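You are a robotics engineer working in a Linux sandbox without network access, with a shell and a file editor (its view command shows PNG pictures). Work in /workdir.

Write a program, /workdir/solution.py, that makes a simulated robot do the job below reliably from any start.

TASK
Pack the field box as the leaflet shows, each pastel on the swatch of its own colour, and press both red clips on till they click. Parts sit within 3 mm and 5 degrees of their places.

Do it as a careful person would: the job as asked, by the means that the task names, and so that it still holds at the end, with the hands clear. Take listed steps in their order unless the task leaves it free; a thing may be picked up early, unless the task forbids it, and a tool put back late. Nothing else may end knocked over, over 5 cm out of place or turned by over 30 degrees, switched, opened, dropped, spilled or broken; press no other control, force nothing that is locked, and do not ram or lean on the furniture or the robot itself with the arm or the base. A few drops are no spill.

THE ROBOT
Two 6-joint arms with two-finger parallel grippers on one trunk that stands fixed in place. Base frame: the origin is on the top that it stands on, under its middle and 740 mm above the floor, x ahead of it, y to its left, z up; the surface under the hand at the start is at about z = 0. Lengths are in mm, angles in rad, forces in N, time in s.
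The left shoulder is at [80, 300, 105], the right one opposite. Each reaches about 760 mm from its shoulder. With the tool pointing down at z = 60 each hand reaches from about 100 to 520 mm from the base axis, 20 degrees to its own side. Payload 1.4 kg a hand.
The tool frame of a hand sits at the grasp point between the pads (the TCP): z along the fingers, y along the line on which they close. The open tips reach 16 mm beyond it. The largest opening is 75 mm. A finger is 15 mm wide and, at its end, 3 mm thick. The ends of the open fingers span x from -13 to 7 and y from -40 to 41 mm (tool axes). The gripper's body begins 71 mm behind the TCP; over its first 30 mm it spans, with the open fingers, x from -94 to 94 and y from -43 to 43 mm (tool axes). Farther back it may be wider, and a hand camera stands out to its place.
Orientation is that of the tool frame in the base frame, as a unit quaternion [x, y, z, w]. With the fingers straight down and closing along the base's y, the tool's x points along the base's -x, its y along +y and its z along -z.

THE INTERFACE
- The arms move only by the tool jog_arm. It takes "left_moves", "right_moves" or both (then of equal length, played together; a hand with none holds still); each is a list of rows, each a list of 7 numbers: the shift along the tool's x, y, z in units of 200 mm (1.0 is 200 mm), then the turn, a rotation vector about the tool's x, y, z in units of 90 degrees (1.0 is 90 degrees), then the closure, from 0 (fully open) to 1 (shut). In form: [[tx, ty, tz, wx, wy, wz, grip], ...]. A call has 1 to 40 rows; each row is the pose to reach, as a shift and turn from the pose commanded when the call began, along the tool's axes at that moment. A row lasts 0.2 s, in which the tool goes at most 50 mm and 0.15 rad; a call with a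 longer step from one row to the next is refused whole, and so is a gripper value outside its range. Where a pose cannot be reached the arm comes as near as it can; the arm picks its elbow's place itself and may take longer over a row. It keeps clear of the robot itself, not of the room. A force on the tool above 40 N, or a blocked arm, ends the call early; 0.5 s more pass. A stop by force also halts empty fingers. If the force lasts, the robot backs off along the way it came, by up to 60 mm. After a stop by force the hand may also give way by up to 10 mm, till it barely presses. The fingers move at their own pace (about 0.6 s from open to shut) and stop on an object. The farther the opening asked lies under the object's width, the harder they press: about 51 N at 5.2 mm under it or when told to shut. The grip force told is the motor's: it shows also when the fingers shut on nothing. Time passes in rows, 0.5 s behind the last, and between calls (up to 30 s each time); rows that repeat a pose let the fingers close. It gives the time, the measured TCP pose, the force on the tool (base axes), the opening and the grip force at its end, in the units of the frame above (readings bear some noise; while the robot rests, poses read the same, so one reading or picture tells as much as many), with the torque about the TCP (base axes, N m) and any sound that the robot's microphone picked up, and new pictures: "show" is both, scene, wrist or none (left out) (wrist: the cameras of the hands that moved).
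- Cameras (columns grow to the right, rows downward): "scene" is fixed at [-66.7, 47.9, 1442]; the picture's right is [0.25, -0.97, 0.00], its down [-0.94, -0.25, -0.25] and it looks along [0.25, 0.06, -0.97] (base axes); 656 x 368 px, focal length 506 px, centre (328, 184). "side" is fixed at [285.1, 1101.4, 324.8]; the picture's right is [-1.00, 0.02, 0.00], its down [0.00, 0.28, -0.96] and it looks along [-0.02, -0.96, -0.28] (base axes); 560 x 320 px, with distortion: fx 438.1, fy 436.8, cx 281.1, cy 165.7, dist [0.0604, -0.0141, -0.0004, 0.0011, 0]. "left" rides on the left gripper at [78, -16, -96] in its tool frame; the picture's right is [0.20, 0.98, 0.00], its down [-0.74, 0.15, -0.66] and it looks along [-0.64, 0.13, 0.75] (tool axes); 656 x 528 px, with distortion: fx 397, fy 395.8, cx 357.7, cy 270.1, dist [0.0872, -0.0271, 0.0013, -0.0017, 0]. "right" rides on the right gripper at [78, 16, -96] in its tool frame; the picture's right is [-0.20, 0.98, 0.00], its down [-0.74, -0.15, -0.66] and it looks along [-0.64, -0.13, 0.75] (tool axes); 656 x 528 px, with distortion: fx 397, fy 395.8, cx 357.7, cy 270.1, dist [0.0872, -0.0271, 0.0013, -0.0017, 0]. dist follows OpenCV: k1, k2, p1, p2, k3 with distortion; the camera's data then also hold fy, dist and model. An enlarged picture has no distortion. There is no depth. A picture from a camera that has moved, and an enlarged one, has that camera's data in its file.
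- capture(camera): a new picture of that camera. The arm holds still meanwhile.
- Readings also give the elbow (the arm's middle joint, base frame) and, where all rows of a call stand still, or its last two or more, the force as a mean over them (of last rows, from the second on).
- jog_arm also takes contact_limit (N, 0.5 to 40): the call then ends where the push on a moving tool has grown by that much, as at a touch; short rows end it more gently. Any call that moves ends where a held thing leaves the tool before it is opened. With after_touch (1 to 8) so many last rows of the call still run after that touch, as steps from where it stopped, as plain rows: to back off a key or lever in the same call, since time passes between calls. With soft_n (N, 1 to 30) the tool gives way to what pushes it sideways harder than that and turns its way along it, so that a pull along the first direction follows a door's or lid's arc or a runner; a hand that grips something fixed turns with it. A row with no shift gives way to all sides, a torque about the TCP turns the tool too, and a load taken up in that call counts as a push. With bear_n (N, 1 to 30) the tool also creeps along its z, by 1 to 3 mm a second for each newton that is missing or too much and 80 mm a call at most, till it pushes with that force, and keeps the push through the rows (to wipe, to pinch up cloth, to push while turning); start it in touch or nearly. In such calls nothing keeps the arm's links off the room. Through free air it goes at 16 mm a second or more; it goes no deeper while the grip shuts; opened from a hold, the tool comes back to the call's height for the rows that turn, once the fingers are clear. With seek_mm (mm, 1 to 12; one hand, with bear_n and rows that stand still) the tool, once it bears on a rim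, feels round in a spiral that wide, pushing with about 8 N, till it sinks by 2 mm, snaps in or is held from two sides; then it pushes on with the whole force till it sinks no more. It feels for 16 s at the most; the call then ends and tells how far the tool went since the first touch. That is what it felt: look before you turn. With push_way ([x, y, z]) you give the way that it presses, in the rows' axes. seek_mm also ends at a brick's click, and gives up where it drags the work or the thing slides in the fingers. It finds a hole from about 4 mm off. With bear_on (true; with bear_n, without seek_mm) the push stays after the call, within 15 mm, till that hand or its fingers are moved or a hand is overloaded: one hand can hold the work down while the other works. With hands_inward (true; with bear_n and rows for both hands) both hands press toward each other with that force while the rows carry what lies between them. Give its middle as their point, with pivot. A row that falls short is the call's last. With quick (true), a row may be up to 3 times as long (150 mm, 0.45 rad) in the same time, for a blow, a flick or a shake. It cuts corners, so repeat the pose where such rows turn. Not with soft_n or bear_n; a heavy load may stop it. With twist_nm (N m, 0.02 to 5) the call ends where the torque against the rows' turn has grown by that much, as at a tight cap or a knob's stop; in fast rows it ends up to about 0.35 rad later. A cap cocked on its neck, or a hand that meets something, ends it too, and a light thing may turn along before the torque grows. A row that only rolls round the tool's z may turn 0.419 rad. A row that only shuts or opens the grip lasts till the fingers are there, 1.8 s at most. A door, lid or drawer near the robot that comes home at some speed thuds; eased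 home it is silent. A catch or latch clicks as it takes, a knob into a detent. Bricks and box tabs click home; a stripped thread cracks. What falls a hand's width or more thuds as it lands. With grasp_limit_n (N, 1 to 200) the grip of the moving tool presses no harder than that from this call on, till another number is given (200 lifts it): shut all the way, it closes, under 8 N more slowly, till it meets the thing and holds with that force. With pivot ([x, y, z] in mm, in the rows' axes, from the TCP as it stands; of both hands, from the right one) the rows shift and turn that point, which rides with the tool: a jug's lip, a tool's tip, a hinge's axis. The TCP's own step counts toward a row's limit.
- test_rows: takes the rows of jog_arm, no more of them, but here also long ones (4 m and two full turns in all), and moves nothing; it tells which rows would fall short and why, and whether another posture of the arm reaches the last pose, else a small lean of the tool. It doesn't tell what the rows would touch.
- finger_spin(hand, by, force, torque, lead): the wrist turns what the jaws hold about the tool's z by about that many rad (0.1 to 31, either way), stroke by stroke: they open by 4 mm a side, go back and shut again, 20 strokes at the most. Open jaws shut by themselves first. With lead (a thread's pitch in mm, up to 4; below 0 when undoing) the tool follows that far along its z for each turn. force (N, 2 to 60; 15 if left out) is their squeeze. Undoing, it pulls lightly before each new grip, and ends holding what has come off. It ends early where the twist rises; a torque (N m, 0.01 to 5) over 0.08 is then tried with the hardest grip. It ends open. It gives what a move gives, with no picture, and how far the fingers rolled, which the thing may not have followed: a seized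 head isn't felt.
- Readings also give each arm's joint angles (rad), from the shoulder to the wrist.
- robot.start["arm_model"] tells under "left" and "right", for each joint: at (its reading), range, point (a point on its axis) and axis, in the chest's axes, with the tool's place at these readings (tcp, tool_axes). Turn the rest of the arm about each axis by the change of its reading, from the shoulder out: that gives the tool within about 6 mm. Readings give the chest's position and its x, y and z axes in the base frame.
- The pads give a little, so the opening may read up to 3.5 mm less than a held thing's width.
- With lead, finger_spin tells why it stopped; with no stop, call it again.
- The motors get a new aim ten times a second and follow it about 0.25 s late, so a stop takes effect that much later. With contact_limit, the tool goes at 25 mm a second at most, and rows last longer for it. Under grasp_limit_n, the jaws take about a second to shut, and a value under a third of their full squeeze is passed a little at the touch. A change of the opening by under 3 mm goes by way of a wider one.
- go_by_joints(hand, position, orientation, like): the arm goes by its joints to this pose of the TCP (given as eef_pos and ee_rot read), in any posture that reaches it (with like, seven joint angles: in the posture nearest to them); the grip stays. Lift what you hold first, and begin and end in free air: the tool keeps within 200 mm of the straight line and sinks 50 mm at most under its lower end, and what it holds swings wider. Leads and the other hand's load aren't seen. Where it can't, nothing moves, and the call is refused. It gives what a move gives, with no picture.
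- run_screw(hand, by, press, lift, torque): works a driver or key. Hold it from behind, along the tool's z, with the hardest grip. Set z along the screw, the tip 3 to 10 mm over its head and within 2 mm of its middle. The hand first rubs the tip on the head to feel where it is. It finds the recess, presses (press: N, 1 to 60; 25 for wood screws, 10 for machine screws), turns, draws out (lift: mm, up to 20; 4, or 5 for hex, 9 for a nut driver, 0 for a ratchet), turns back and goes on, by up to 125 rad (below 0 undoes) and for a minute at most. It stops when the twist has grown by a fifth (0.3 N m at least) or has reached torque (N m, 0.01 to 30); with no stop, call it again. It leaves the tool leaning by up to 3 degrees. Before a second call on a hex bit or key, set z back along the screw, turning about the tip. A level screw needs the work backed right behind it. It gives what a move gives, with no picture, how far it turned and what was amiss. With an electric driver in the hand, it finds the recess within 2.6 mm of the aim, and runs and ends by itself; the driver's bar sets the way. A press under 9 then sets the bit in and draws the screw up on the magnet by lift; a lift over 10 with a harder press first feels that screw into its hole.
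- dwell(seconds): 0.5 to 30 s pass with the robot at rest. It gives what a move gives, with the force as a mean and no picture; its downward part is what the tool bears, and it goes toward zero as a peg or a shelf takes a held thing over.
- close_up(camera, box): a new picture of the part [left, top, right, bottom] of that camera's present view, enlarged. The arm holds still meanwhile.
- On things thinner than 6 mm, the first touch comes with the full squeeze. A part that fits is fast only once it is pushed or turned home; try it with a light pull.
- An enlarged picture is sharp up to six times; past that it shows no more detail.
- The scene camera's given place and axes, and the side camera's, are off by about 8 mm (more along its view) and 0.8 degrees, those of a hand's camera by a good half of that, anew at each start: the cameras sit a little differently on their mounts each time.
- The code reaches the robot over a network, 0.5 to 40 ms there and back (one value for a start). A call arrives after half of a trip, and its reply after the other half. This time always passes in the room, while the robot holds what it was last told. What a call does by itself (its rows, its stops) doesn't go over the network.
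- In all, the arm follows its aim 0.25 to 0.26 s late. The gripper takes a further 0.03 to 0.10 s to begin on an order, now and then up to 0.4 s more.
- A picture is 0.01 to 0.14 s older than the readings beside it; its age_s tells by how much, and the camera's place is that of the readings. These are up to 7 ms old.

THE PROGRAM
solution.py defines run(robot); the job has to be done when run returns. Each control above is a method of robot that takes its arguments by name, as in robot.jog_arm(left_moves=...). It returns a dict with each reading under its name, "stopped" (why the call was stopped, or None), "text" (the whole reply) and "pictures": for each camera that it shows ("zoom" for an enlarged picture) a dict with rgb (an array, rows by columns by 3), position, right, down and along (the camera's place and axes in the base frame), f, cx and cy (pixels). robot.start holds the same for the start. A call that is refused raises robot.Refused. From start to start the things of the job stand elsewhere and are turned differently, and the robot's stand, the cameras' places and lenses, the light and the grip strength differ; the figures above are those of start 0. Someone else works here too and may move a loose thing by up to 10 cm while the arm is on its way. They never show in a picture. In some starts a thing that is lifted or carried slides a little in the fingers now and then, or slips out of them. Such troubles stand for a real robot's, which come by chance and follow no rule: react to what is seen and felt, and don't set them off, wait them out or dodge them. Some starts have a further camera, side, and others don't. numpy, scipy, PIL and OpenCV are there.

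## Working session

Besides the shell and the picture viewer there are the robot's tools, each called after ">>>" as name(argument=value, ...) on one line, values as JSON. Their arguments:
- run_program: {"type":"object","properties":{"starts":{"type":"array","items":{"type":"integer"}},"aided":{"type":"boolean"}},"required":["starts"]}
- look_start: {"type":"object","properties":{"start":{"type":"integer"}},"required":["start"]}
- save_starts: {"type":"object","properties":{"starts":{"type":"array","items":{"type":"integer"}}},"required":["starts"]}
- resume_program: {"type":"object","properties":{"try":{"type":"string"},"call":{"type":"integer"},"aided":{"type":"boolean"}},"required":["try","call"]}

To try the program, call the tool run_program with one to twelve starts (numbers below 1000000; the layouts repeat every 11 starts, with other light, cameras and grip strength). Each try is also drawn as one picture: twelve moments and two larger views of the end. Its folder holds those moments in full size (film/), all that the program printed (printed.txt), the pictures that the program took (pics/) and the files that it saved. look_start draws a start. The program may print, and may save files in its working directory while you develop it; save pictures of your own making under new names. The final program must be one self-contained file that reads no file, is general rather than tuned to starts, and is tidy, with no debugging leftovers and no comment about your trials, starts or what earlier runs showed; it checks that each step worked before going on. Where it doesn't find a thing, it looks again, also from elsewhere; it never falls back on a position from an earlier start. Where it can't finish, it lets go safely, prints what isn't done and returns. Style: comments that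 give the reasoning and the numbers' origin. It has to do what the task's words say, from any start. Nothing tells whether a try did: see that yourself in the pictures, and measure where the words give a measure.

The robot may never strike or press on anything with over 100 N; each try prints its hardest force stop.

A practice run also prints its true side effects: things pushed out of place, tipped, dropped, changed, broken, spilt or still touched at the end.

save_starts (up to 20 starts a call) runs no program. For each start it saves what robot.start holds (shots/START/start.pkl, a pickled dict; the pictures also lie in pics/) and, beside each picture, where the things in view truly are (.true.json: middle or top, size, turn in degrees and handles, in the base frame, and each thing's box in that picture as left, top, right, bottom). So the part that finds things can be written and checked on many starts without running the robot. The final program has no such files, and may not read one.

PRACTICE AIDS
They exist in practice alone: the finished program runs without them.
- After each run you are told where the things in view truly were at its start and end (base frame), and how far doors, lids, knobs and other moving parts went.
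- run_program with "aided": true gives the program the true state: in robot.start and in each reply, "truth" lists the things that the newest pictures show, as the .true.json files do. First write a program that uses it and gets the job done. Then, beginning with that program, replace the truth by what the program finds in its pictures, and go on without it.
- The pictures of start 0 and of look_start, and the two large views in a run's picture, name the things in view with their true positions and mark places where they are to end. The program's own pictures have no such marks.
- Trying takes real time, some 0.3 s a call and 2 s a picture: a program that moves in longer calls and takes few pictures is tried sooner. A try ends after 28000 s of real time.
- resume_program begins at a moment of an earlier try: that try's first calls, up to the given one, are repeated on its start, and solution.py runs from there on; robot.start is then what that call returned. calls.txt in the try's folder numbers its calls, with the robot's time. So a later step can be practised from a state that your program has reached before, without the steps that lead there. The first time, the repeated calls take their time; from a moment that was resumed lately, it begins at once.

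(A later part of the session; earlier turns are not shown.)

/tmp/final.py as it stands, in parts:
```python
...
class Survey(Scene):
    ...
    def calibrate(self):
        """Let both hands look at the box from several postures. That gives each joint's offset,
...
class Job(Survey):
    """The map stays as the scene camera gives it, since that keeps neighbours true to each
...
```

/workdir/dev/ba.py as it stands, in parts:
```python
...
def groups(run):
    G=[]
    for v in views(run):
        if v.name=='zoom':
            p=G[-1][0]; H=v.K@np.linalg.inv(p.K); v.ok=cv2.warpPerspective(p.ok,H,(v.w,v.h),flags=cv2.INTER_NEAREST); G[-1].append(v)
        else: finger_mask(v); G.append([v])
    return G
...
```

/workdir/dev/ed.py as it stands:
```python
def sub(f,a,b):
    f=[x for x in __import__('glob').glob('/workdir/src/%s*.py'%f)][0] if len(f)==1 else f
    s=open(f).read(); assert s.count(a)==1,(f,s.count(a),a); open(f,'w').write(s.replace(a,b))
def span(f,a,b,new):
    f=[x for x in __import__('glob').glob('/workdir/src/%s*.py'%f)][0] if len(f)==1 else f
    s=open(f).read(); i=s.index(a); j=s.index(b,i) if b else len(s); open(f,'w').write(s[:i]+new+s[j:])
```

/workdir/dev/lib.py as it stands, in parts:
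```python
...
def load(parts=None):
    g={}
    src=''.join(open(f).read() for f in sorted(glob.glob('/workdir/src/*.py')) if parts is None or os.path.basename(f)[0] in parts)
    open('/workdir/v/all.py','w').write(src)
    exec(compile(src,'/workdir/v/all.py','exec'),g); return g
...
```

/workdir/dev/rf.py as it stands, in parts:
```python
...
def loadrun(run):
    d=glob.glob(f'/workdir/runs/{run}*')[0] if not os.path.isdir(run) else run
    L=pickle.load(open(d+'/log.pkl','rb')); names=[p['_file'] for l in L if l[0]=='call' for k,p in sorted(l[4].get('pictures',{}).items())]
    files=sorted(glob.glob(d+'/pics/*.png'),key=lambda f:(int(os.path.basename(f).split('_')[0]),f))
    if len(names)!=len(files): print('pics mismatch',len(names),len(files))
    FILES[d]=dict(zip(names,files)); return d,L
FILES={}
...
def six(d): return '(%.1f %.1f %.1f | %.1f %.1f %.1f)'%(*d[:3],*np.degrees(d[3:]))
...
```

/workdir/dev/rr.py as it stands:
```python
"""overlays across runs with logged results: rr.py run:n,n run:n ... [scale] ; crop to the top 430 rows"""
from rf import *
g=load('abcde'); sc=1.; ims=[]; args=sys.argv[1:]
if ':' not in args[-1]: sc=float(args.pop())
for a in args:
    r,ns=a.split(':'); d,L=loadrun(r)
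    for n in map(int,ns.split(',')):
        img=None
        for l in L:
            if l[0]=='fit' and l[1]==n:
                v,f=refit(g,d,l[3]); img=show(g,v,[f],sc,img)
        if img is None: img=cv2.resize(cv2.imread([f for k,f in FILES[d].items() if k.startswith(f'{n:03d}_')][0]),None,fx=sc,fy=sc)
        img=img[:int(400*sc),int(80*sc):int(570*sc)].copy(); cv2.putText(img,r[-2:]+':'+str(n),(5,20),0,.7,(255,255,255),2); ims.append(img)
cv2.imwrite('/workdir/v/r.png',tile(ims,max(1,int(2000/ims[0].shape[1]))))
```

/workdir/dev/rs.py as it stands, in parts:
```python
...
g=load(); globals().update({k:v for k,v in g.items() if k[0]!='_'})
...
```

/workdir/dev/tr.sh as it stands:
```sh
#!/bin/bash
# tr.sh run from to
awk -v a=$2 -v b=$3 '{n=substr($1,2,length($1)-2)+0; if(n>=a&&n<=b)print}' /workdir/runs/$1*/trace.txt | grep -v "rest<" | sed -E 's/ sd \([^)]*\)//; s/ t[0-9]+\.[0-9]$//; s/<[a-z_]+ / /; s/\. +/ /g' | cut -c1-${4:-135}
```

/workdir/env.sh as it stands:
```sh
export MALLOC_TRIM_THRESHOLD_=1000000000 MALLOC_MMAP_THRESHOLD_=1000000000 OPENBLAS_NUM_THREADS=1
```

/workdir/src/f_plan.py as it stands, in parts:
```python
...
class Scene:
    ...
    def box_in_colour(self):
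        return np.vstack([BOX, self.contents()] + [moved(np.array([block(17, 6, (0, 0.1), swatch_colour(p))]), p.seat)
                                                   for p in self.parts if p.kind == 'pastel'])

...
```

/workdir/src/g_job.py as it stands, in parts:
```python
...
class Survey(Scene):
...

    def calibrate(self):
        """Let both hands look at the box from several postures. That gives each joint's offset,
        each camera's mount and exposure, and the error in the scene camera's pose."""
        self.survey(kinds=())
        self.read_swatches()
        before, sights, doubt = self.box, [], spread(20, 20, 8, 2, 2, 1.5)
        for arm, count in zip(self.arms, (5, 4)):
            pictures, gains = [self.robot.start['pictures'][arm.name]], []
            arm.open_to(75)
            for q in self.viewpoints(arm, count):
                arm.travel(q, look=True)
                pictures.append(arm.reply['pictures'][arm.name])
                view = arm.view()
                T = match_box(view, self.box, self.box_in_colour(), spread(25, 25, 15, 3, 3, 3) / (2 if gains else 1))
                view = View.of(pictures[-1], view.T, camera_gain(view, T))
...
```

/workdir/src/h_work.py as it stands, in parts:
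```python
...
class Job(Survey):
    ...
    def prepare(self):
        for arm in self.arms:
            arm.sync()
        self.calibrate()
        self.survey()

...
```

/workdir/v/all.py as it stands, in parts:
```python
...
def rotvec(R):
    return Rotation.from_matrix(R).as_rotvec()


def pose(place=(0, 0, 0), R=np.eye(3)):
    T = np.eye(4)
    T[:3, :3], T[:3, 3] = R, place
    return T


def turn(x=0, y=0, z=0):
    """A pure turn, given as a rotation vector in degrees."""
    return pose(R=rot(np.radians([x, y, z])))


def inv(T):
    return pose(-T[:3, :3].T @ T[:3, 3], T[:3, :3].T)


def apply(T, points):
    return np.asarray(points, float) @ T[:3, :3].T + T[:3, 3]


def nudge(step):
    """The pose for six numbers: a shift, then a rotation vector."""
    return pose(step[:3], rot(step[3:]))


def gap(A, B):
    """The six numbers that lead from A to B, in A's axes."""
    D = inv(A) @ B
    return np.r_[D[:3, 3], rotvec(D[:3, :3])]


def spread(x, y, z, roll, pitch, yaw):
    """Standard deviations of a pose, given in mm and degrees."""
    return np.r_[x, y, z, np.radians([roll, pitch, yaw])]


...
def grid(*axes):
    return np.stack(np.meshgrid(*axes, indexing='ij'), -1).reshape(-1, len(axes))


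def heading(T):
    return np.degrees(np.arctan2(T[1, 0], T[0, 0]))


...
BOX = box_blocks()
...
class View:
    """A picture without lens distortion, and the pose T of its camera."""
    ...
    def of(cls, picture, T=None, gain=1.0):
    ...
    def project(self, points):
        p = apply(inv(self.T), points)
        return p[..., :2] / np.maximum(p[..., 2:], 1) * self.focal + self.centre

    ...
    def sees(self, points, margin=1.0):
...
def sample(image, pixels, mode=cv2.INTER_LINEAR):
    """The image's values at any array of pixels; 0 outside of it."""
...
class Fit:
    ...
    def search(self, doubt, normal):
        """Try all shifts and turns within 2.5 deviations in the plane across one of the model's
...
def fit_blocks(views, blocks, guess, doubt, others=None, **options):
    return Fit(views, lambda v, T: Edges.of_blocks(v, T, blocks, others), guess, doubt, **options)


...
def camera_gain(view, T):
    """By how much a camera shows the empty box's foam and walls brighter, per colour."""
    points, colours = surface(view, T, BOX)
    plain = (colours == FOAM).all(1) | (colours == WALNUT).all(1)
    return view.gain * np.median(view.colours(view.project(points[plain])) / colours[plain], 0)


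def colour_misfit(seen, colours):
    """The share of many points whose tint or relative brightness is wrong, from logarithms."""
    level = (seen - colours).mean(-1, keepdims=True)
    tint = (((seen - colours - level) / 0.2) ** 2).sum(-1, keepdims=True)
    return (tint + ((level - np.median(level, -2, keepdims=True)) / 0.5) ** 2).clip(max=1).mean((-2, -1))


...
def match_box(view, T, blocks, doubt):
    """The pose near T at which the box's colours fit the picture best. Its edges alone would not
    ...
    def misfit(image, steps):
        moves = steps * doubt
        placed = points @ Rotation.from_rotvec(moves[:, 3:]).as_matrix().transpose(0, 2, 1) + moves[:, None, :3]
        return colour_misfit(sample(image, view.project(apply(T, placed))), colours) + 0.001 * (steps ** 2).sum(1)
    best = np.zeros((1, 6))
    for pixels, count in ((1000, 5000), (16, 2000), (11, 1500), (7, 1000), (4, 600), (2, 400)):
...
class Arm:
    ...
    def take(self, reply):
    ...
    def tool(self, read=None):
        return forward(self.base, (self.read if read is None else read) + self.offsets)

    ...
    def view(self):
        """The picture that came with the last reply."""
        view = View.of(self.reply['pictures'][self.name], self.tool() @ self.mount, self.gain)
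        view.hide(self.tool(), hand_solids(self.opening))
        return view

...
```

View /workdir/v/r.png

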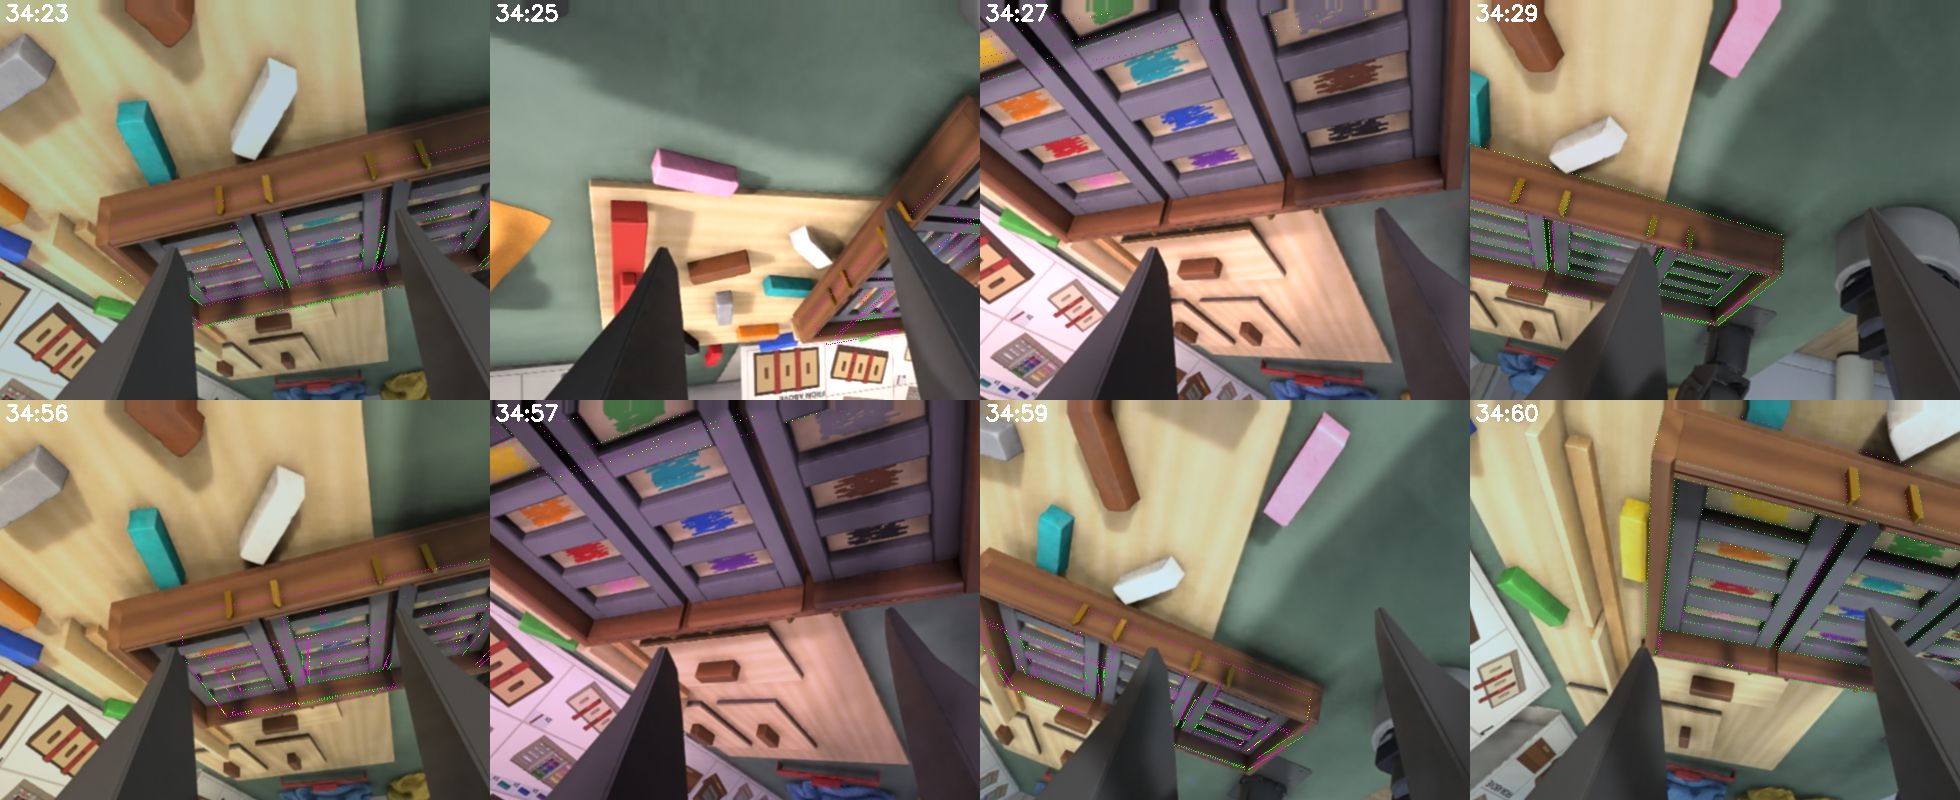

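```bash
cd /workdir/dev; . ../env.sh; nproc; cat lib.py | head -30; cat > t102.py <<'EOF'
"""collect calibration views with true box pose (in view frame)"""
from rs import *
out=[]
for d in sorted(glob.glob('/workdir/runs/03[3-7]*')):
    d,L=loadrun(d); S=[l for l in L if l[0]=='state'][0][2]
    j=Job(type('R',(),{'start':L[0][4]})); by={p.name:p for p in j.parts}; j.parts=[by[x[0]] for x in S['parts']]
    for p,x in zip(j.parts,S['parts']): p.seat=np.array(x[1])
    blocks=j.box_in_colour(); calls={l[1]:l for l in L if l[0]=='call'}
    for l in L:
        if l[0]=='fit' and l[2].startswith('calibrate'):
            a=l[3]; name=a['meta']['_file'][4:]
            arm=j.arms[name=='right']; arm.take(calls[l[1]][4]); o,m,gn,_,_=S['arms'][name=='right']
            arm.offsets,arm.mount=np.array(o),np.array(m)
            out.append(dict(run=d[-12:],n=l[1],file=FILES[d][a['meta']['_file']],meta=a['meta'],T=a['T'],solids=a['solids'],out=a['out'],support=a['support'],blocks=blocks,goodT=arm.tool()@arm.mount,gain=np.array(gn)))
# truth for the failed ones, from a good neighbour
for k,c in enumerate(out):
    if c['support']<0.6:
        nb=min((o for o in out if o['run']==c['run'] and o['support']>0.7 and o['meta']['_file'][4:]==c['meta']['_file'][4:]),key=lambda o:abs(o['n']-c['n']))
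        guess=c['T']@inv(c['goodT'])@nb['goodT']@inv(nb['T'])@nb['out']
        p=dict(c['meta']); p['rgb']=cv2.imread(c['file'])[...,::-1].copy(); v=View.of(p,c['T']); v.solids=list(c['solids']); v=View.of(p,c['T'],camera_gain(v,guess)); v.solids=list(c['solids'])
        f=fit_blocks([v],BOX,guess,spread(4,4,5,2,2,1),reach=5); print(c['run'],c['n'],'%.2f'%f.support,v.gain.round(2),six(gap(guess,f.T))); c['out']=f.T; c['hard']=True
pickle.dump(out,open('cal.pkl','wb')); print(len(out))
EOF
python3 t102.py
```

```text
2
import glob,pickle,json,time,sys,os
def load(parts=None):
    g={}
    src=''.join(open(f).read() for f in sorted(glob.glob('/workdir/src/*.py')) if parts is None or os.path.basename(f)[0] in parts)
    open('/workdir/v/all.py','w').write(src)
    exec(compile(src,'/workdir/v/all.py','exec'),g); return g
import numpy as np, cv2
np.set_printoptions(precision=2,suppress=True,linewidth=170)
def show(g,view,fits,sc=2,img=None):
    if img is None: img=cv2.resize(view.image.clip(0,255).astype(np.uint8)[...,::-1],None,fx=sc,fy=sc,interpolation=cv2.INTER_CUBIC)
    for f in fits:
        for e in getattr(f,'sets',[]):
            if e.view is not view: continue
            uv=(view.project(g['apply'](f.T,e.points))+.5)*sc-.5
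            ok=e.weight*(abs(e.misses(f.T))<0.5+0.7/e.scale)
            for u,o in zip(uv,ok): cv2.circle(img,(int(round(u[0])),int(round(u[1]))),1 if sc>1.5 else 0,(0,255,0) if o>.5 else (0,255,255) if o>0 else (255,0,255),-1)
    return img
/034_start77 25 0.58 [1.02 1.01 0.99] (-2.3 -1.8 -1.3 | 0.0 -0.1 -0.2)
/034_start90 25 0.71 [1.06 0.97 0.89] (-1.3 -1.2 2.4 | -0.4 0.2 0.0)
037_start134 23 0.66 [1.42 1.26 1.14] (0.6 -0.6 -0.5 | -0.7 0.1 0.1)
037_start134 25 0.75 [1.02 0.9  0.78] (-3.2 -2.9 1.8 | -0.9 0.8 -0.6)
037_start134 27 0.80 [1.28 1.14 1.06] (0.5 -0.5 -0.0 | -1.3 0.4 -0.2)
037_start134 56 0.66 [1.27 1.12 1.03] (0.7 -0.2 0.6 | 0.3 -0.0 0.1)
037_start134 57 0.79 [1.23 1.1  1.01] (0.4 0.3 1.5 | -0.3 0.4 -0.2)
037_start134 59 0.70 [1.19 1.06 0.95] (-0.5 0.7 2.7 | 0.2 0.1 0.0)
037_start134 88 0.67 [1.2  1.06 0.97] (0.1 -0.2 0.7 | 0.3 -0.0 0.1)
037_start134 89 0.79 [1.32 1.17 1.09] (1.0 0.2 0.0 | -0.2 0.3 -0.1)
531
```

```bash
cd /workdir/dev; . ../env.sh; cat > t103.py <<'EOF'
from rs import *
import sys
C=pickle.load(open('cal.pkl','rb')); rng=np.random.default_rng(1)
cases=[c for c in C if c.get('hard')]*5+[c for c in C if '134' in c['run'] and not c.get('hard')][::2]+[C[k] for k in rng.permutation(len(C))[:110]]
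base=g['colour_misfit']
def make(cast,outside):
    def cm(seen,colours):
        d=seen-colours; inside=seen[...,:1]>0
        level=d.mean(-1,keepdims=True); tint=d-level
        if cast: tint=tint-np.median(tint,-2,keepdims=True).clip(-cast,cast)
        m=(((tint/0.2)**2).sum(-1,keepdims=True)+((level-np.median(level,-2,keepdims=True))/0.5)**2).clip(max=1)
        if outside: m=np.where(inside,m,outside)
        return m.mean((-2,-1))
    return cm
V={'old':base,'out1':make(0,1),'out.7':make(0,.7),'cast':make(.12,0),'cast+out1':make(.12,1),'cast+out.7':make(.12,.7)}
for name in sys.argv[1:]:
    g['colour_misfit']=V[name]; rng=np.random.default_rng(2); R=[]; t=time.process_time()
    for c in cases:
        p=dict(c['meta']); p['rgb']=cv2.imread(c['file'])[...,::-1].copy(); v=View.of(p,c['T']); v.solids=list(c['solids'])
        guess=c['T']@nudge(rng.normal(size=6)*spread(6,6,6,2.2,2.2,2.2))@inv(c['T'])@c['out']@nudge(rng.normal(size=6)*spread(4,4,5,1.5,1.5,.5))
        T=match_box(v,guess,c['blocks'],spread(25,25,15,3,3,3))
        P=grid(np.linspace(-140,140,9),np.linspace(-80,80,5),[20,40]); P=P[v.sees(apply(c['out'],P))]
        R.append(np.sqrt(((v.project(apply(T,P))-v.project(apply(c['out'],P)))**2).sum(1).mean()))
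    R=np.array(R); h=np.array(['134' in c['run'] for c in cases])
    print(name,'134: median %.1f >8: %d >20: %d of %d'%(np.median(R[h]),(R[h]>8).sum(),(R[h]>20).sum(),h.sum()),'| others: median %.1f >8: %d >20: %d of %d'%(np.median(R[~h]),(R[~h]>8).sum(),(R[~h]>20).sum(),(~h).sum()),'t %.2f'%((time.process_time()-t)/len(R)),flush=True)
EOF
(python3 t103.py old out1 out.7 > v_a.txt &  python3 t103.py cast cast+out1 cast+out.7 > v_b.txt; wait); cat v_a.txt v_b.txt
```

```text
old 134: median 11.2 >8: 38 >20: 22 of 62 | others: median 2.6 >8: 4 >20: 2 of 112 t 0.69
out1 134: median 7.2 >8: 29 >20: 9 of 62 | others: median 2.6 >8: 4 >20: 2 of 112 t 0.74
out.7 134: median 6.2 >8: 28 >20: 12 of 62 | others: median 2.5 >8: 4 >20: 2 of 112 t 0.74
cast 134: median 3.4 >8: 8 >20: 4 of 62 | others: median 2.4 >8: 0 >20: 0 of 112 t 0.90
cast+out1 134: median 3.4 >8: 8 >20: 4 of 62 | others: median 2.4 >8: 0 >20: 0 of 112 t 0.97
cast+out.7 134: median 4.0 >8: 13 >20: 4 of 62 | others: median 2.3 >8: 1 >20: 0 of 112 t 0.95
```

```bash
cd /workdir/dev; . ../env.sh; cat > /tmp/e7.py <<'EOF'
from ed import *
sub('d', """        return colour_misfit(sample(image, view.project(apply(T, placed))), colours) + 0.001 * (steps ** 2).sum(1)
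""", """        seen = sample(image, view.project(apply(T, placed)))
        tinge = np.median(seen - colours, 1, keepdims=True)     # white balance is off by up to some 15 %
        tinge = (tinge - tinge.mean(2, keepdims=True)).clip(-0.15, 0.15)
        outside = (seen[..., 0] == 0).mean(1)
        return colour_misfit(seen - tinge, colours) + 0.5 * outside ** 2 + 0.001 * (steps ** 2).sum(1)
""")
sub('g', '''    def calibrate(self):
        """Let both hands look at the box from several postures. That gives each joint's offset,
        each camera's mount and exposure, and the error in the scene camera's pose."""
''', '''    def calibrate(self, looks):
        """Let both hands look at the box from several postures. That gives each joint's offset,
        each camera's mount and exposure, and the error in the scene camera's pose."""
''')
sub('g', "for arm, count in zip(self.arms, (5, 4)):", "for arm, count in zip(self.arms, (looks + 1, looks)):       # the left arm has more to do")
sub('h', "        self.calibrate()\n", "        self.calibrate(4 + 2 * self.setbacks)\n")
EOF
PYTHONPATH=. python3 /tmp/e7.py; python3 t103.py old; ./tr.sh 037_start134 186 216 150 | grep -v "fit_within" | cut -c1-130
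```

```text
old 134: median 2.9 >8: 2 >20: 1 of 62 | others: median 2.4 >8: 1 >20: 0 of 112 t 0.96
[187] l approach n37 at [435 308 86.] err (-0.3 -0.8 -0.4 | 0.1 0.2 -0.4) F [-0 -0 -0.] w20.6 t580
[187]   fit sight sup 0.84 n184 d (3.8 1.6 1.3 | -0.7 -0.8 0.7)
[188] l close_in n10 at [438 305 61.] err (0.7 -0.0 1.0 | 0.1 -0.2 0.0) F [-1 0 -0.] w20.6 t582
[188]   fit sight sup 0.86 n169 d (0.2 0.4 -0.7 | -0.6 1.0 0.1)
[189] l close_in n12 at [438 304 39.] err (0.3 -0.1 0.8 | -0.2 -0.2 -0.1) F [-1 -0 -0.] w20.6 t585
[191] l grip 30 at [438 305 39.] w5.3 f31
[192] l insert n21 at [284 113 103.] err (0.1 0.3 -0.6 | 0.3 0.0 0.0) F [-1 1 -1.] w5.3 t592
[192]   fit see_box sup 0.65 n1193 d (0.3 -3.1 7.4 | 1.1 -0.6 -0.2)
[192]   fit see_box sup 0.35 n1251 d (-0.6 -0.9 3.0 | 0.1 0.1 0.0)
[192]   fit see_box sup 0.47 n1279 d (-6.6 2.4 3.7 | 3.3 -2.2 -1.4)
[192]   fit see_box sup 0.64 n1224 d (-2.3 -1.8 5.6 | 2.7 -1.9 -1.1)
[192]   fit see_box sup 0.83 n1169 d (1.1 -3.5 4.7 | 1.4 -0.7 -0.3)
[193] l lower n10 at [284 117 82.] err (-0.0 0.0 -0.9 | 0.0 0.1 -0.2) F [-1 0 -0.] w5.3 t596
[193]   fit see_box sup 0.86 n1083 d (-0.2 -0.1 4.0 | 0.6 -0.2 0.1)
[195] l lower n28 at [284 115 71.] err (0.6 -1.3 25.4 | -1.1 -2.1 -0.0) F [-4 1 15.] w5.3 t603
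[195] MISSED divider 1 2.6 25.5
[196] l lower n11 at [285 117 83.] err (1.0 0.5 0.8 | 0.4 -0.2 0.1) F [-1 -0 1.] w5.2 t606
[196]   fit see_box sup 0.84 n1109 d (0.1 0.2 2.4 | 0.4 -0.1 -0.0)
[197] l lower n9 at [283 118 81.] err (-1.1 -1.3 -0.5 | -0.3 0.1 -0.1) F [-0 0 0.] w5.2 t609
[197]   fit see_box sup 0.82 n1086 d (-0.5 0.4 1.0 | 0.3 0.0 -0.1)
[199] l lower n28 at [285 118 71.] err (1.0 0.0 26.8 | -0.9 -2.2 0.4) F [-2 -1 17.] w5.2 t616
[199] MISSED divider 1 2.8 26.5
[200] l lower n11 at [285 119 82.] err (0.0 1.0 -0.1 | -0.1 -0.0 0.2) F [-0 0 -1.] w5.2 t619
[200]   fit see_box sup 0.82 n1081 d (0.2 -0.4 0.3 | 0.2 -0.0 -0.0)
[201] l lower n9 at [283 111 84.] err (0.2 -0.3 0.8 | -0.1 -0.2 -0.0) F [ 0 -0 -1.] w5.2 t622
[201]   fit see_box sup 0.84 n1058 d (-0.6 -0.2 0.4 | 0.0 0.0 0.1)
[202] l lower n10 at [283 111 84.] err (-1.2 0.6 -0.5 | 0.2 0.2 0.2) F [-0 1 0.] w5.2 t625
[202]   fit see_box sup 0.85 n1016 d (0.8 -0.1 0.0 | 0.0 -0.0 0.0)
[204] l lower n28 at [284 110 70.] err (1.5 -0.6 23.8 | -1.0 -1.8 0.2) F [-2 1 15.] w5.3 t632
[204] MISSED divider 1 3.0 23.6
[205] l set_down n21 at [176 313 103.] err (0.8 -0.4 0.3 | -0.1 0.1 0.0) F [-0 -0 -1.] w5.3 t638
[206] l set_down n9 at [176 316 34.] err (0.8 1.2 6.8 | 0.6 -0.2 -0.1) F [-1 -0 9.] w5.3 t640
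[208] l grip None at [175 315 29.] w14.3 f0
[209] l rise n4 at [175 316 85.] err (0.6 1.5 -0.8 | 0.3 -0.2 -0.2) F [ 0 1 -0.] w14.3 t643
[210] CHOOSE divider 1 left at [175 295 0.] side 0 slant 0 cost 0.0 open 20 room 4.0
[211] l approach n10 at [176 320 86.] err (0.6 -0.0 0.6 | -0.2 -0.1 -0.1) F [-0 1 0.] w20.3 t646
[211]   fit sight sup 1.00 n168 d (-0.9 2.2 2.0 | -1.3 -0.2 0.3)
[212] l close_in n10 at [177 321 55.] err (-0.4 0.2 -0.2 | 0.3 0.3 -0.2) F [ 0 -1 -1.] w20.3 t648
[212]   fit sight sup 0.99 n184 d (-2.9 0.1 1.7 | -0.1 -0.1 0.1)
[213] l close_in n12 at [178 323 35.] err (0.2 -0.7 0.0 | -0.1 -0.2 0.1) F [ 0 0 -0.] w20.3 t651
[215] l grip 30 at [178 324 35.] w5.4 f32
[216] l insert n21 at [284 118 103.] err (0.3 0.5 1.2 | -0.1 -0.1 -0.1) F [0 1 0.] w5.4 t659
[216]   fit see_box sup 0.82 n1209 d (0.0 0.3 0.6 | 0.0 -0.1 -0.1)
[216]   fit see_box sup 0.82 n1210 d (0.0 0.3 4.6 | 0.0 -0.1 -0.1)
[216]   fit see_box sup 0.82 n1210 d (0.0 0.3 0.6 | 0.0 -0.1 -0.1)
[216]   fit see_box sup 0.82 n1211 d (0.0 0.3 -3.4 | 0.0 -0.1 -0.1)
```

```bash
cd /workdir/dev; . ../env.sh; grep "survey box" ../runs/037_start134/trace.txt | cut -c1-60; python3 - <<'EOF'
from rs import *
d,L=loadrun('037_start134')
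for l in L:
    if l[0]=='state' and l[1]<330 or l[0]=='survey':
        B=np.array(l[2]['box']); print(l[0],l[1],B[:3,3].round(1),np.degrees(rotvec((inv(turn(z=heading(B)))@B)[:3,:3])).round(1))
EOF
python3 rr.py 037_start134:193,195,197,202
```

```text
[13] survey box [218.4 113.2   0. ] -5.2 missing ['divider 1
[38] survey box [219.  112.6  -2.5] 174.8 missing []
[47] survey box [219.  112.6  -2.5] 174.8 missing []
[70] survey box [217.4 113.7   6.1] 174.9 missing []
[79] survey box [217.4 113.7   5.4] 174.9 missing []
[104] survey box [235.9 101.8  15. ] 175.3 missing []
[126] survey box [233.1  96.3   7.3] 172.7 missing []
[149] survey box [233.1  96.4   7.3] 172.7 missing []
[158] survey box [233.2  96.3   6.6] 172.6 missing []
[183] survey box [235.1  94.7  -1.1] 172.5 missing []
[279] survey box [234.1  96.1   6.2] 172.3 missing []
[484] survey box [234.   96.3   6.8] 172.4 missing []
[537] survey box [234.3  95.4   6.3] 172.5 missing []
survey 13 [218.4 113.2   0. ] [ 0.1 -2.   0. ]
survey 38 [219.  112.6  -2.5] [ 0.1  2.6 -0. ]
survey 47 [219.  112.6  -2.5] [ 0.2  2.6 -0. ]
survey 70 [217.4 113.7   6.1] [ 1.7  3.2 -0. ]
survey 79 [217.4 113.7   5.4] [ 1.4  3.  -0. ]
survey 104 [235.9 101.8  15. ] [ 1.8  3.3 -0.1]
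survey 126 [233.1  96.3   7.3] [-0.3 -0.4 -0. ]
survey 149 [233.1  96.4   7.3] [-0.4 -0.4 -0. ]
survey 158 [233.2  96.3   6.6] [-0.7 -0.8 -0. ]
survey 183 [235.1  94.7  -1.1] [-1.1  0.3  0. ]
state 183 [235.1  94.7  -1.1] [-1.1  0.3  0. ]
state 223 [235.1  94.7   7.3] [ 0.5 -0.   0. ]
state 237 [235.1  94.7   7.6] [ 0.3 -0.1  0. ]
state 251 [235.1  94.7   7. ] [ 0.2  0.2 -0. ]
survey 279 [234.1  96.1   6.2] [-0.2 -0.2 -0. ]
state 279 [234.1  96.1   6.2] [-0.2 -0.2 -0. ]
state 294 [234.1  96.1   6.4] [ 0.2  0.2 -0. ]
state 311 [234.1  96.1   6.2] [-0.2  0.4  0. ]
survey 484 [234.   96.3   6.8] [-0.5 -0.  -0. ]
survey 537 [234.3  95.4   6.3] [-1.  -0.1 -0. ]
```

View /workdir/v/r.png

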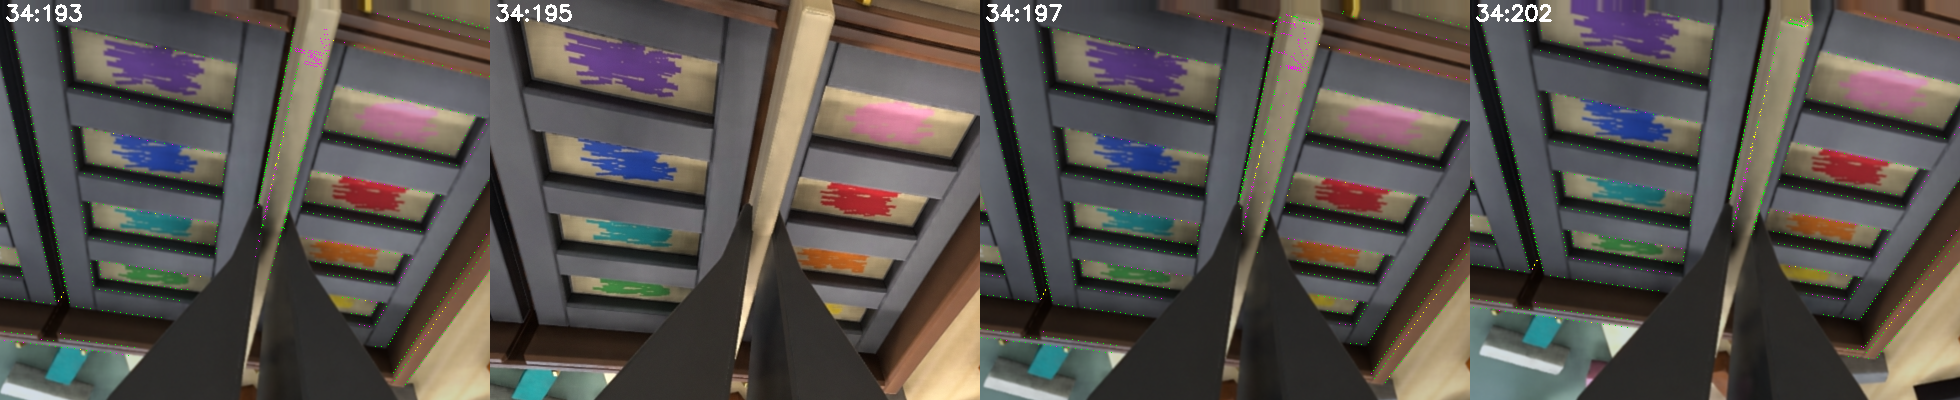

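```bash
cd /workdir/dev; . ../env.sh; ./tr.sh 037_start134 192 224 150 | grep "fit_within\|MISSED\|LOWER" | cut -c1-100; python3 - <<'EOF'
from rs import *
# where does the held divider's end show, and how far is it from how it was taken?
import re
R=[]
for d in sorted(glob.glob('/workdir/runs/03[3-7]*')):
    d,L=loadrun(d); T=open(d+'/trace.txt').read()
    ends={int(m[1]):m[2] for m in re.finditer(r'\[(\d+)\] (MISSED|LOWER) divider',T)}
    F=[l for l in L if l[0]=='fit' and l[2].startswith('fit_within') and len(l[3]['blocks'])==1 and l[3]['blocks'][0][3]>70]
    for n,res in ends.items():
        m=max(l[1] for l in F if l[1]<n); a=max((l[3] for l in F if l[1]==m),key=lambda a:a['support'])
        K=a['meta']; P=apply(inv(a['T'])@a['out'],[[78,0,30],[-78,0,30]]); v=(P[:,1]/P[:,2]*K['fy']+K['cy']).min()
        R.append((round(v),res,d[-12:],n,round(a['support'],2)))
print(len(R),np.percentile([r[0] for r in R],[0,5,25,50,75,100])); print(sorted(R)[:14]); print([r for r in R if r[1]=='MISSED'])
EOF
```

```text
[192]   fit fit_within sup 0.74 n62 d (-0.6 -0.2 -0.3 | -0.1 -0.1 -0.3)
[192]   fit fit_within sup 0.59 n68 d (-0.9 -0.1 -0.2 | 0.1 1.0 -0.1)
[192]   fit fit_within sup 0.58 n68 d (1.2 -0.3 0.2 | -0.5 1.2 -0.6)
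[192]   fit fit_within sup 0.59 n69 d (1.8 -0.1 1.0 | -0.8 1.7 -0.6)
[192]   fit fit_within sup 0.73 n65 d (-0.8 0.0 -0.7 | 0.2 -1.4 0.2)
[192]   fit fit_within sup 0.74 n65 d (-0.5 0.2 0.4 | -0.1 -0.6 0.2)
[193]   fit fit_within sup 0.64 n66 d (-0.8 -0.3 -0.2 | -0.2 0.1 -0.3)
[193]   fit fit_within sup 0.70 n57 d (0.1 -0.2 -1.2 | 0.3 3.0 -0.2)
[193]   fit fit_within sup 0.55 n68 d (1.6 -0.3 0.3 | -0.6 1.3 -0.5)
[193]   fit fit_within sup 0.53 n69 d (1.8 -0.1 1.0 | -1.0 1.7 -0.6)
[193]   fit fit_within sup 0.69 n66 d (-1.5 -0.0 -0.6 | 0.1 -1.5 0.2)
[193]   fit fit_within sup 0.67 n65 d (-0.7 0.2 0.6 | -0.2 -0.5 0.2)
[195] MISSED divider 1 2.6 25.5
[196]   fit fit_within sup 0.60 n70 d (1.1 -0.2 0.4 | -0.2 1.3 -0.4)
[196]   fit fit_within sup 0.75 n62 d (-8.3 -0.2 -0.1 | -0.1 2.2 -0.6)
[196]   fit fit_within sup 0.51 n67 d (1.1 -0.2 0.3 | -0.7 1.3 -0.8)
[196]   fit fit_within sup 0.50 n68 d (1.1 -0.0 1.0 | -1.0 1.5 -0.9)
[196]   fit fit_within sup 0.65 n74 d (0.1 -0.0 -0.0 | 0.1 -0.2 -0.0)
[196]   fit fit_within sup 0.64 n73 d (0.1 0.2 1.1 | -0.3 0.6 -0.0)
[197]   fit fit_within sup 0.57 n72 d (0.8 -0.2 0.3 | -0.1 1.2 -0.5)
[197]   fit fit_within sup 0.73 n63 d (-8.4 -0.2 -0.3 | -0.0 2.4 -0.7)
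[197]   fit fit_within sup 0.48 n68 d (1.7 -0.2 0.4 | -0.6 1.4 -0.8)
[197]   fit fit_within sup 0.60 n67 d (-4.0 -0.1 -0.0 | 2.0 -1.7 -0.3)
[197]   fit fit_within sup 0.63 n74 d (0.1 -0.0 0.1 | 0.2 -0.1 -0.1)
[197]   fit fit_within sup 0.60 n73 d (0.2 0.2 1.1 | -0.2 0.5 -0.1)
[199] MISSED divider 1 2.8 26.5
[200]   fit fit_within sup 0.78 n67 d (-5.0 -0.2 0.2 | -0.5 -1.6 -0.7)
[200]   fit fit_within sup 0.73 n65 d (-8.8 -0.3 -0.4 | -0.0 3.5 -0.6)
[200]   fit fit_within sup 0.49 n68 d (1.7 -0.2 0.4 | -0.6 1.3 -0.7)
[200]   fit fit_within sup 0.66 n66 d (-3.7 0.1 0.1 | 3.0 -2.2 -0.7)
[200]   fit fit_within sup 0.88 n63 d (-5.4 -0.0 -0.4 | -0.2 -2.9 -0.3)
[200]   fit fit_within sup 0.62 n72 d (0.9 0.2 1.3 | -0.3 0.9 0.0)
[201]   fit fit_within sup 0.62 n70 d (0.7 -0.2 0.3 | -0.2 1.1 -0.5)
[201]   fit fit_within sup 0.77 n64 d (-8.8 -0.2 -0.4 | 0.0 3.0 -0.6)
[201]   fit fit_within sup 0.53 n67 d (1.0 -0.2 0.3 | -0.5 1.3 -0.8)
[201]   fit fit_within sup 0.42 n74 d (-4.8 -0.7 -0.3 | -0.3 -1.2 0.6)
[201]   fit fit_within sup 0.94 n63 d (-5.6 0.0 -0.6 | -0.1 -3.0 -0.4)
[201]   fit fit_within sup 0.94 n64 d (-5.7 0.3 0.6 | -0.5 -2.5 -0.4)
[202]   fit fit_within sup 0.80 n63 d (-0.4 -0.0 0.6 | 0.1 0.8 0.1)
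[202]   fit fit_within sup 0.75 n63 d (-1.3 -0.1 0.5 | 0.3 1.9 0.1)
[202]   fit fit_within sup 0.74 n64 d (0.3 -0.2 0.7 | -0.4 1.8 -0.4)
[202]   fit fit_within sup 0.72 n63 d (0.1 0.1 1.5 | -1.1 1.8 -0.5)
[202]   fit fit_within sup 0.82 n66 d (-0.6 0.2 0.0 | 0.5 -1.4 0.7)
[202]   fit fit_within sup 0.81 n67 d (-0.9 0.5 1.1 | -0.0 -0.9 0.7)
[204] MISSED divider 1 3.0 23.6
[205]   fit fit_within sup 0.91 n66 d (0.0 -0.4 0.9 | -0.6 2.6 -0.5)
[216]   fit fit_within sup 0.90 n72 d (-0.4 -0.1 0.2 | -0.2 1.3 -0.1)
[217]   fit fit_within sup 0.91 n72 d (-0.4 -0.1 0.2 | -0.3 1.2 -0.1)
[219] LOWER divider 1 0.3 1.7
100 [ 22.    53.95  73.75  87.    99.   141.  ]
[(22, 'MISSED', '037_start134', 199, np.float32(0.73)), (25, 'MISSED', '037_start134', 204, np.float32(0.82)), (33, 'LOWER', '/033_start71', 50, np.float32(0.74)), (38, 'LOWER', '/036_start87', 111, np.float32(0.99)), (53, 'MISSED', '/036_start87', 106, np.float32(0.95)), (54, 'LOWER', '/034_start90', 134, np.float32(0.99)), (54, 'LOWER', '/036_start87', 90, np.float32(0.96)), (54, 'LOWER', '/036_start93', 69, np.float32(0.98)), (54, 'LOWER', '037_start134', 233, np.float32(1.0)), (55, 'LOWER', '/033_start71', 64, np.float32(0.78)), (55, 'LOWER', '/036_start93', 54, np.float32(0.94)), (56, 'LOWER', '/034_start81', 66, np.float32(0.99)), (58, 'LOWER', '/034_start79', 96, np.float32(0.96)), (58, 'LOWER', '/036_start91', 63, np.float32(0.99))]
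[(53, 'MISSED', '/036_start87', 106, np.float32(0.95)), (70, 'MISSED', '037_start134', 195, np.float32(0.7)), (22, 'MISSED', '037_start134', 199, np.float32(0.73)), (25, 'MISSED', '037_start134', 204, np.float32(0.82))]
```

```bash
cd /workdir/dev; . ../env.sh; cat > t104.py <<'EOF'
import glob,re,numpy as np
R=[]
for d in sorted(glob.glob('/workdir/runs/03[1-9]*')):
    T=open(d+'/trace.txt').read().split('\n')
    for k,l in enumerate(T):
        if re.search(r' grip 15 ',l):
            m=re.search(r'err \((\S+) (\S+) (\S+) \|',T[k-1])
            if not m: continue
            e=np.array(m.groups(),float); prev=next((re.search(r'err \((\S+) (\S+) (\S+) \|',x) for x in T[k-2:k-8:-1] if ' close_in' in x and 'err' in x),None)
            ms=0; done=False; dz=None
            for x in T[k+1:]:
                if re.search(r' grip (15|30|45) ',x) or 'SETBACK' in x: break
                if 'fit fit_within' in x and dz is None: dz=float(re.search(r'd \((\S+) (\S+) (\S+) ',x)[3])
                ms+='MISSED' in x; done|='LOWER' in x
            if ms or done: R.append((e[2],float(prev[3]) if prev else 0,ms,dz,d[-11:],l.split(']')[0][1:]))
z=np.array([r[0] for r in R]); p=np.array([r[1] for r in R]); m=np.array([r[2] for r in R]); dz=np.array([r[3] for r in R])
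for a,b in zip([-9,-3,-2,-1,0,1,2,3],[-3,-2,-1,0,1,2,3,9]):
    s=(z>=a)&(z<b); print(a,b,s.sum(),'miss>=1 %.2f'%(m[s]>0).mean(),'miss3',(m[s]>2).sum(),'dz %.1f'%dz[s].mean())
print(np.corrcoef(z,p)[0,1]); print([(r[0],r[1],r[3],r[4],r[5]) for r in R if r[2]>2])
EOF
python3 t104.py; ./tr.sh 037_start102 266 274 140
```

```text
-9 -3 11 miss>=1 0.18 miss3 2 dz 0.6
-3 -2 23 miss>=1 0.04 miss3 1 dz 0.6
-2 -1 70 miss>=1 0.04 miss3 2 dz 0.4
-1 0 211 miss>=1 0.04 miss3 4 dz 0.4
0 1 311 miss>=1 0.04 miss3 1 dz 0.4
1 2 102 miss>=1 0.12 miss3 3 dz 0.6
2 3 35 miss>=1 0.03 miss3 0 dz 0.5
3 9 9 miss>=1 0.11 miss3 0 dz 0.7
-0.3325857780676105
[(np.float64(1.0), -0.2, 2.4, '031_start50', '250'), (np.float64(1.5), 0.2, 1.3, '031_start58', '223'), (np.float64(-4.1), -0.1, 0.5, '031_start63', '250'), (np.float64(-0.7), -0.7, -0.0, '033_start65', '229'), (np.float64(-0.2), 1.8, -0.5, '033_start69', '231'), (np.float64(-0.1), 0.5, 1.8, '033_start70', '294'), (np.float64(-1.0), 1.3, 1.5, '034_start80', '210'), (np.float64(-2.7), 0.0, 1.3, '034_start83', '190'), (np.float64(1.3), -4.0, 0.9, '034_start90', '164'), (np.float64(-3.4), 3.8, 1.5, '036_start88', '371'), (np.float64(-1.8), 0.9, 3.0, '036_start92', '240'), (np.float64(0.3), -0.1, 1.5, '37_start103', '278'), (np.float64(-1.1), -0.5, 0.8, '037_start95', '272')]
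[266] l inspect n22 at [308 119 89.] err (0.4 1.0 -0.1 | -0.1 0.0 0.1) F [ 0 0 -0.] w74.6 t763
[266]   fit see_box sup 0.82 n580 d (0.9 -0.7 0.6 | 0.2 0.3 -0.1)
[266]   fit see_box sup 0.82 n581 d (0.9 -0.6 4.5 | 0.4 0.3 -0.1)
[266]   fit see_box sup 0.82 n582 d (0.9 -0.6 0.5 | 0.4 0.3 -0.1)
[266]   fit see_box sup 0.82 n581 d (0.9 -0.6 -3.5 | 0.4 0.4 -0.1)
[266]   fit inspect sup 0.96 n44 d (0.5 0.2 -0.2 | 0.0 0.1 -0.2)
[266]   fit inspect sup 0.98 n44 d (0.5 0.8 -0.9 | 0.7 0.2 -0.5)
[266] SEATED grey pastel 0.7
[266] PACK white pastel
[267] CHOOSE white pastel left at [509 -14 5.] side 0 slant 10 cost 6.7 open 36 room 15.4
[269] l approach n28 at [506 -12 90.] err (-0.9 -0.8 -1.9 | 0.2 0.0 -0.2) F [ 4 -3 1.] w37.0 t771
[269]   fit sight sup 0.97 n71 d (0.8 3.4 5.5 | 1.9 -0.8 0.3)
[270] l close_in n10 at [510 -11 50.] err (-0.3 0.1 0.9 | -0.2 0.0 0.2) F [ 1 -0 0.] w37.0 t773
[270]   fit sight sup 0.98 n62 d (-1.1 -1.7 1.2 | 0.4 0.2 -0.2)
[271] l close_in n11 at [509 -12 38.] err (0.4 -1.3 3.8 | -0.2 -0.2 -0.1) F [ 0 -1 1.] w37.0 t776
[273] l grip 15 at [509 -11 37.] w0.0 f26
[273] SETBACK the fingers missed the white pastel
```

```bash
cd /workdir && ls && cat build.sh && wc -l src/* && grep -n "stayed\|calibrated\|def calibrate\|class Survey\|setbacks" src/*.py
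```

```text
__pycache__
build.sh
dev
env.sh
mont.py
pics
runs
shots
solution.py
src
start0
v
#!/bin/bash
# build.sh [python line]  -> dev build ; build.sh final -> clean build
cd /workdir
if [ "$1" = final ]; then cat src/*.py > solution.py; else (cat src/*.py dev/hook.py; echo "$1") > solution.py; fi
python3 -m py_compile solution.py && wc -l solution.py
    91 src/a_geom.py
   165 src/b_kit.py
   253 src/c_fit.py
   327 src/d_find.py
   312 src/e_arm.py
   158 src/f_plan.py
   171 src/g_job.py
   494 src/h_work.py
  1971 total
src/a_geom.py:4:off, so each arm is first calibrated on the box, and every grasp and every insertion is then
src/e_arm.py:79:        self.clicked = False            # whether the clip that it last took has snapped and stayed on
src/g_job.py:3:class Survey(Scene):
src/g_job.py:31:        measured them unless others fit clearly better; far better, if the box has stayed where
src/g_job.py:42:            stayed = len(blocks) > len(BOX) and np.ptp(pixels, axis=0).max() < 5
src/g_job.py:43:            if level.support > max(fit.support - (0.3 if stayed else 0.1), 0.5):
src/g_job.py:96:        The arm is not calibrated yet and may be 30 mm off, so they keep 45 mm clear."""
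src/g_job.py:131:    def calibrate(self, looks):
src/h_work.py:46:        self.setbacks = 0       # how many there have been in a row
src/h_work.py:115:        if fit.support < 0.2 or doubt > 3 or not self.setbacks:
src/h_work.py:217:        # Covers leave no colours to go by; after two setbacks the box has just been found twice.
src/h_work.py:218:        checked = self.setbacks < 2 and not any(p.packed for p in self.parts if p.kind == 'cover')
src/h_work.py:332:        limit = 2.4 if self.setbacks < 2 else 3     # the task allows 3 mm; at first, less the camera's error
src/h_work.py:442:                if self.setbacks:
src/h_work.py:443:                    self.recover(thorough=self.setbacks > 1)
src/h_work.py:445:                self.setbacks = 0
src/h_work.py:449:                self.setbacks += 1
src/h_work.py:455:        self.calibrate(4 + 2 * self.setbacks)
src/h_work.py:472:                if self.setbacks < 12:  # else three parts in a row have failed
src/h_work.py:479:                self.setbacks = 0       # recovering may be just what fails
```

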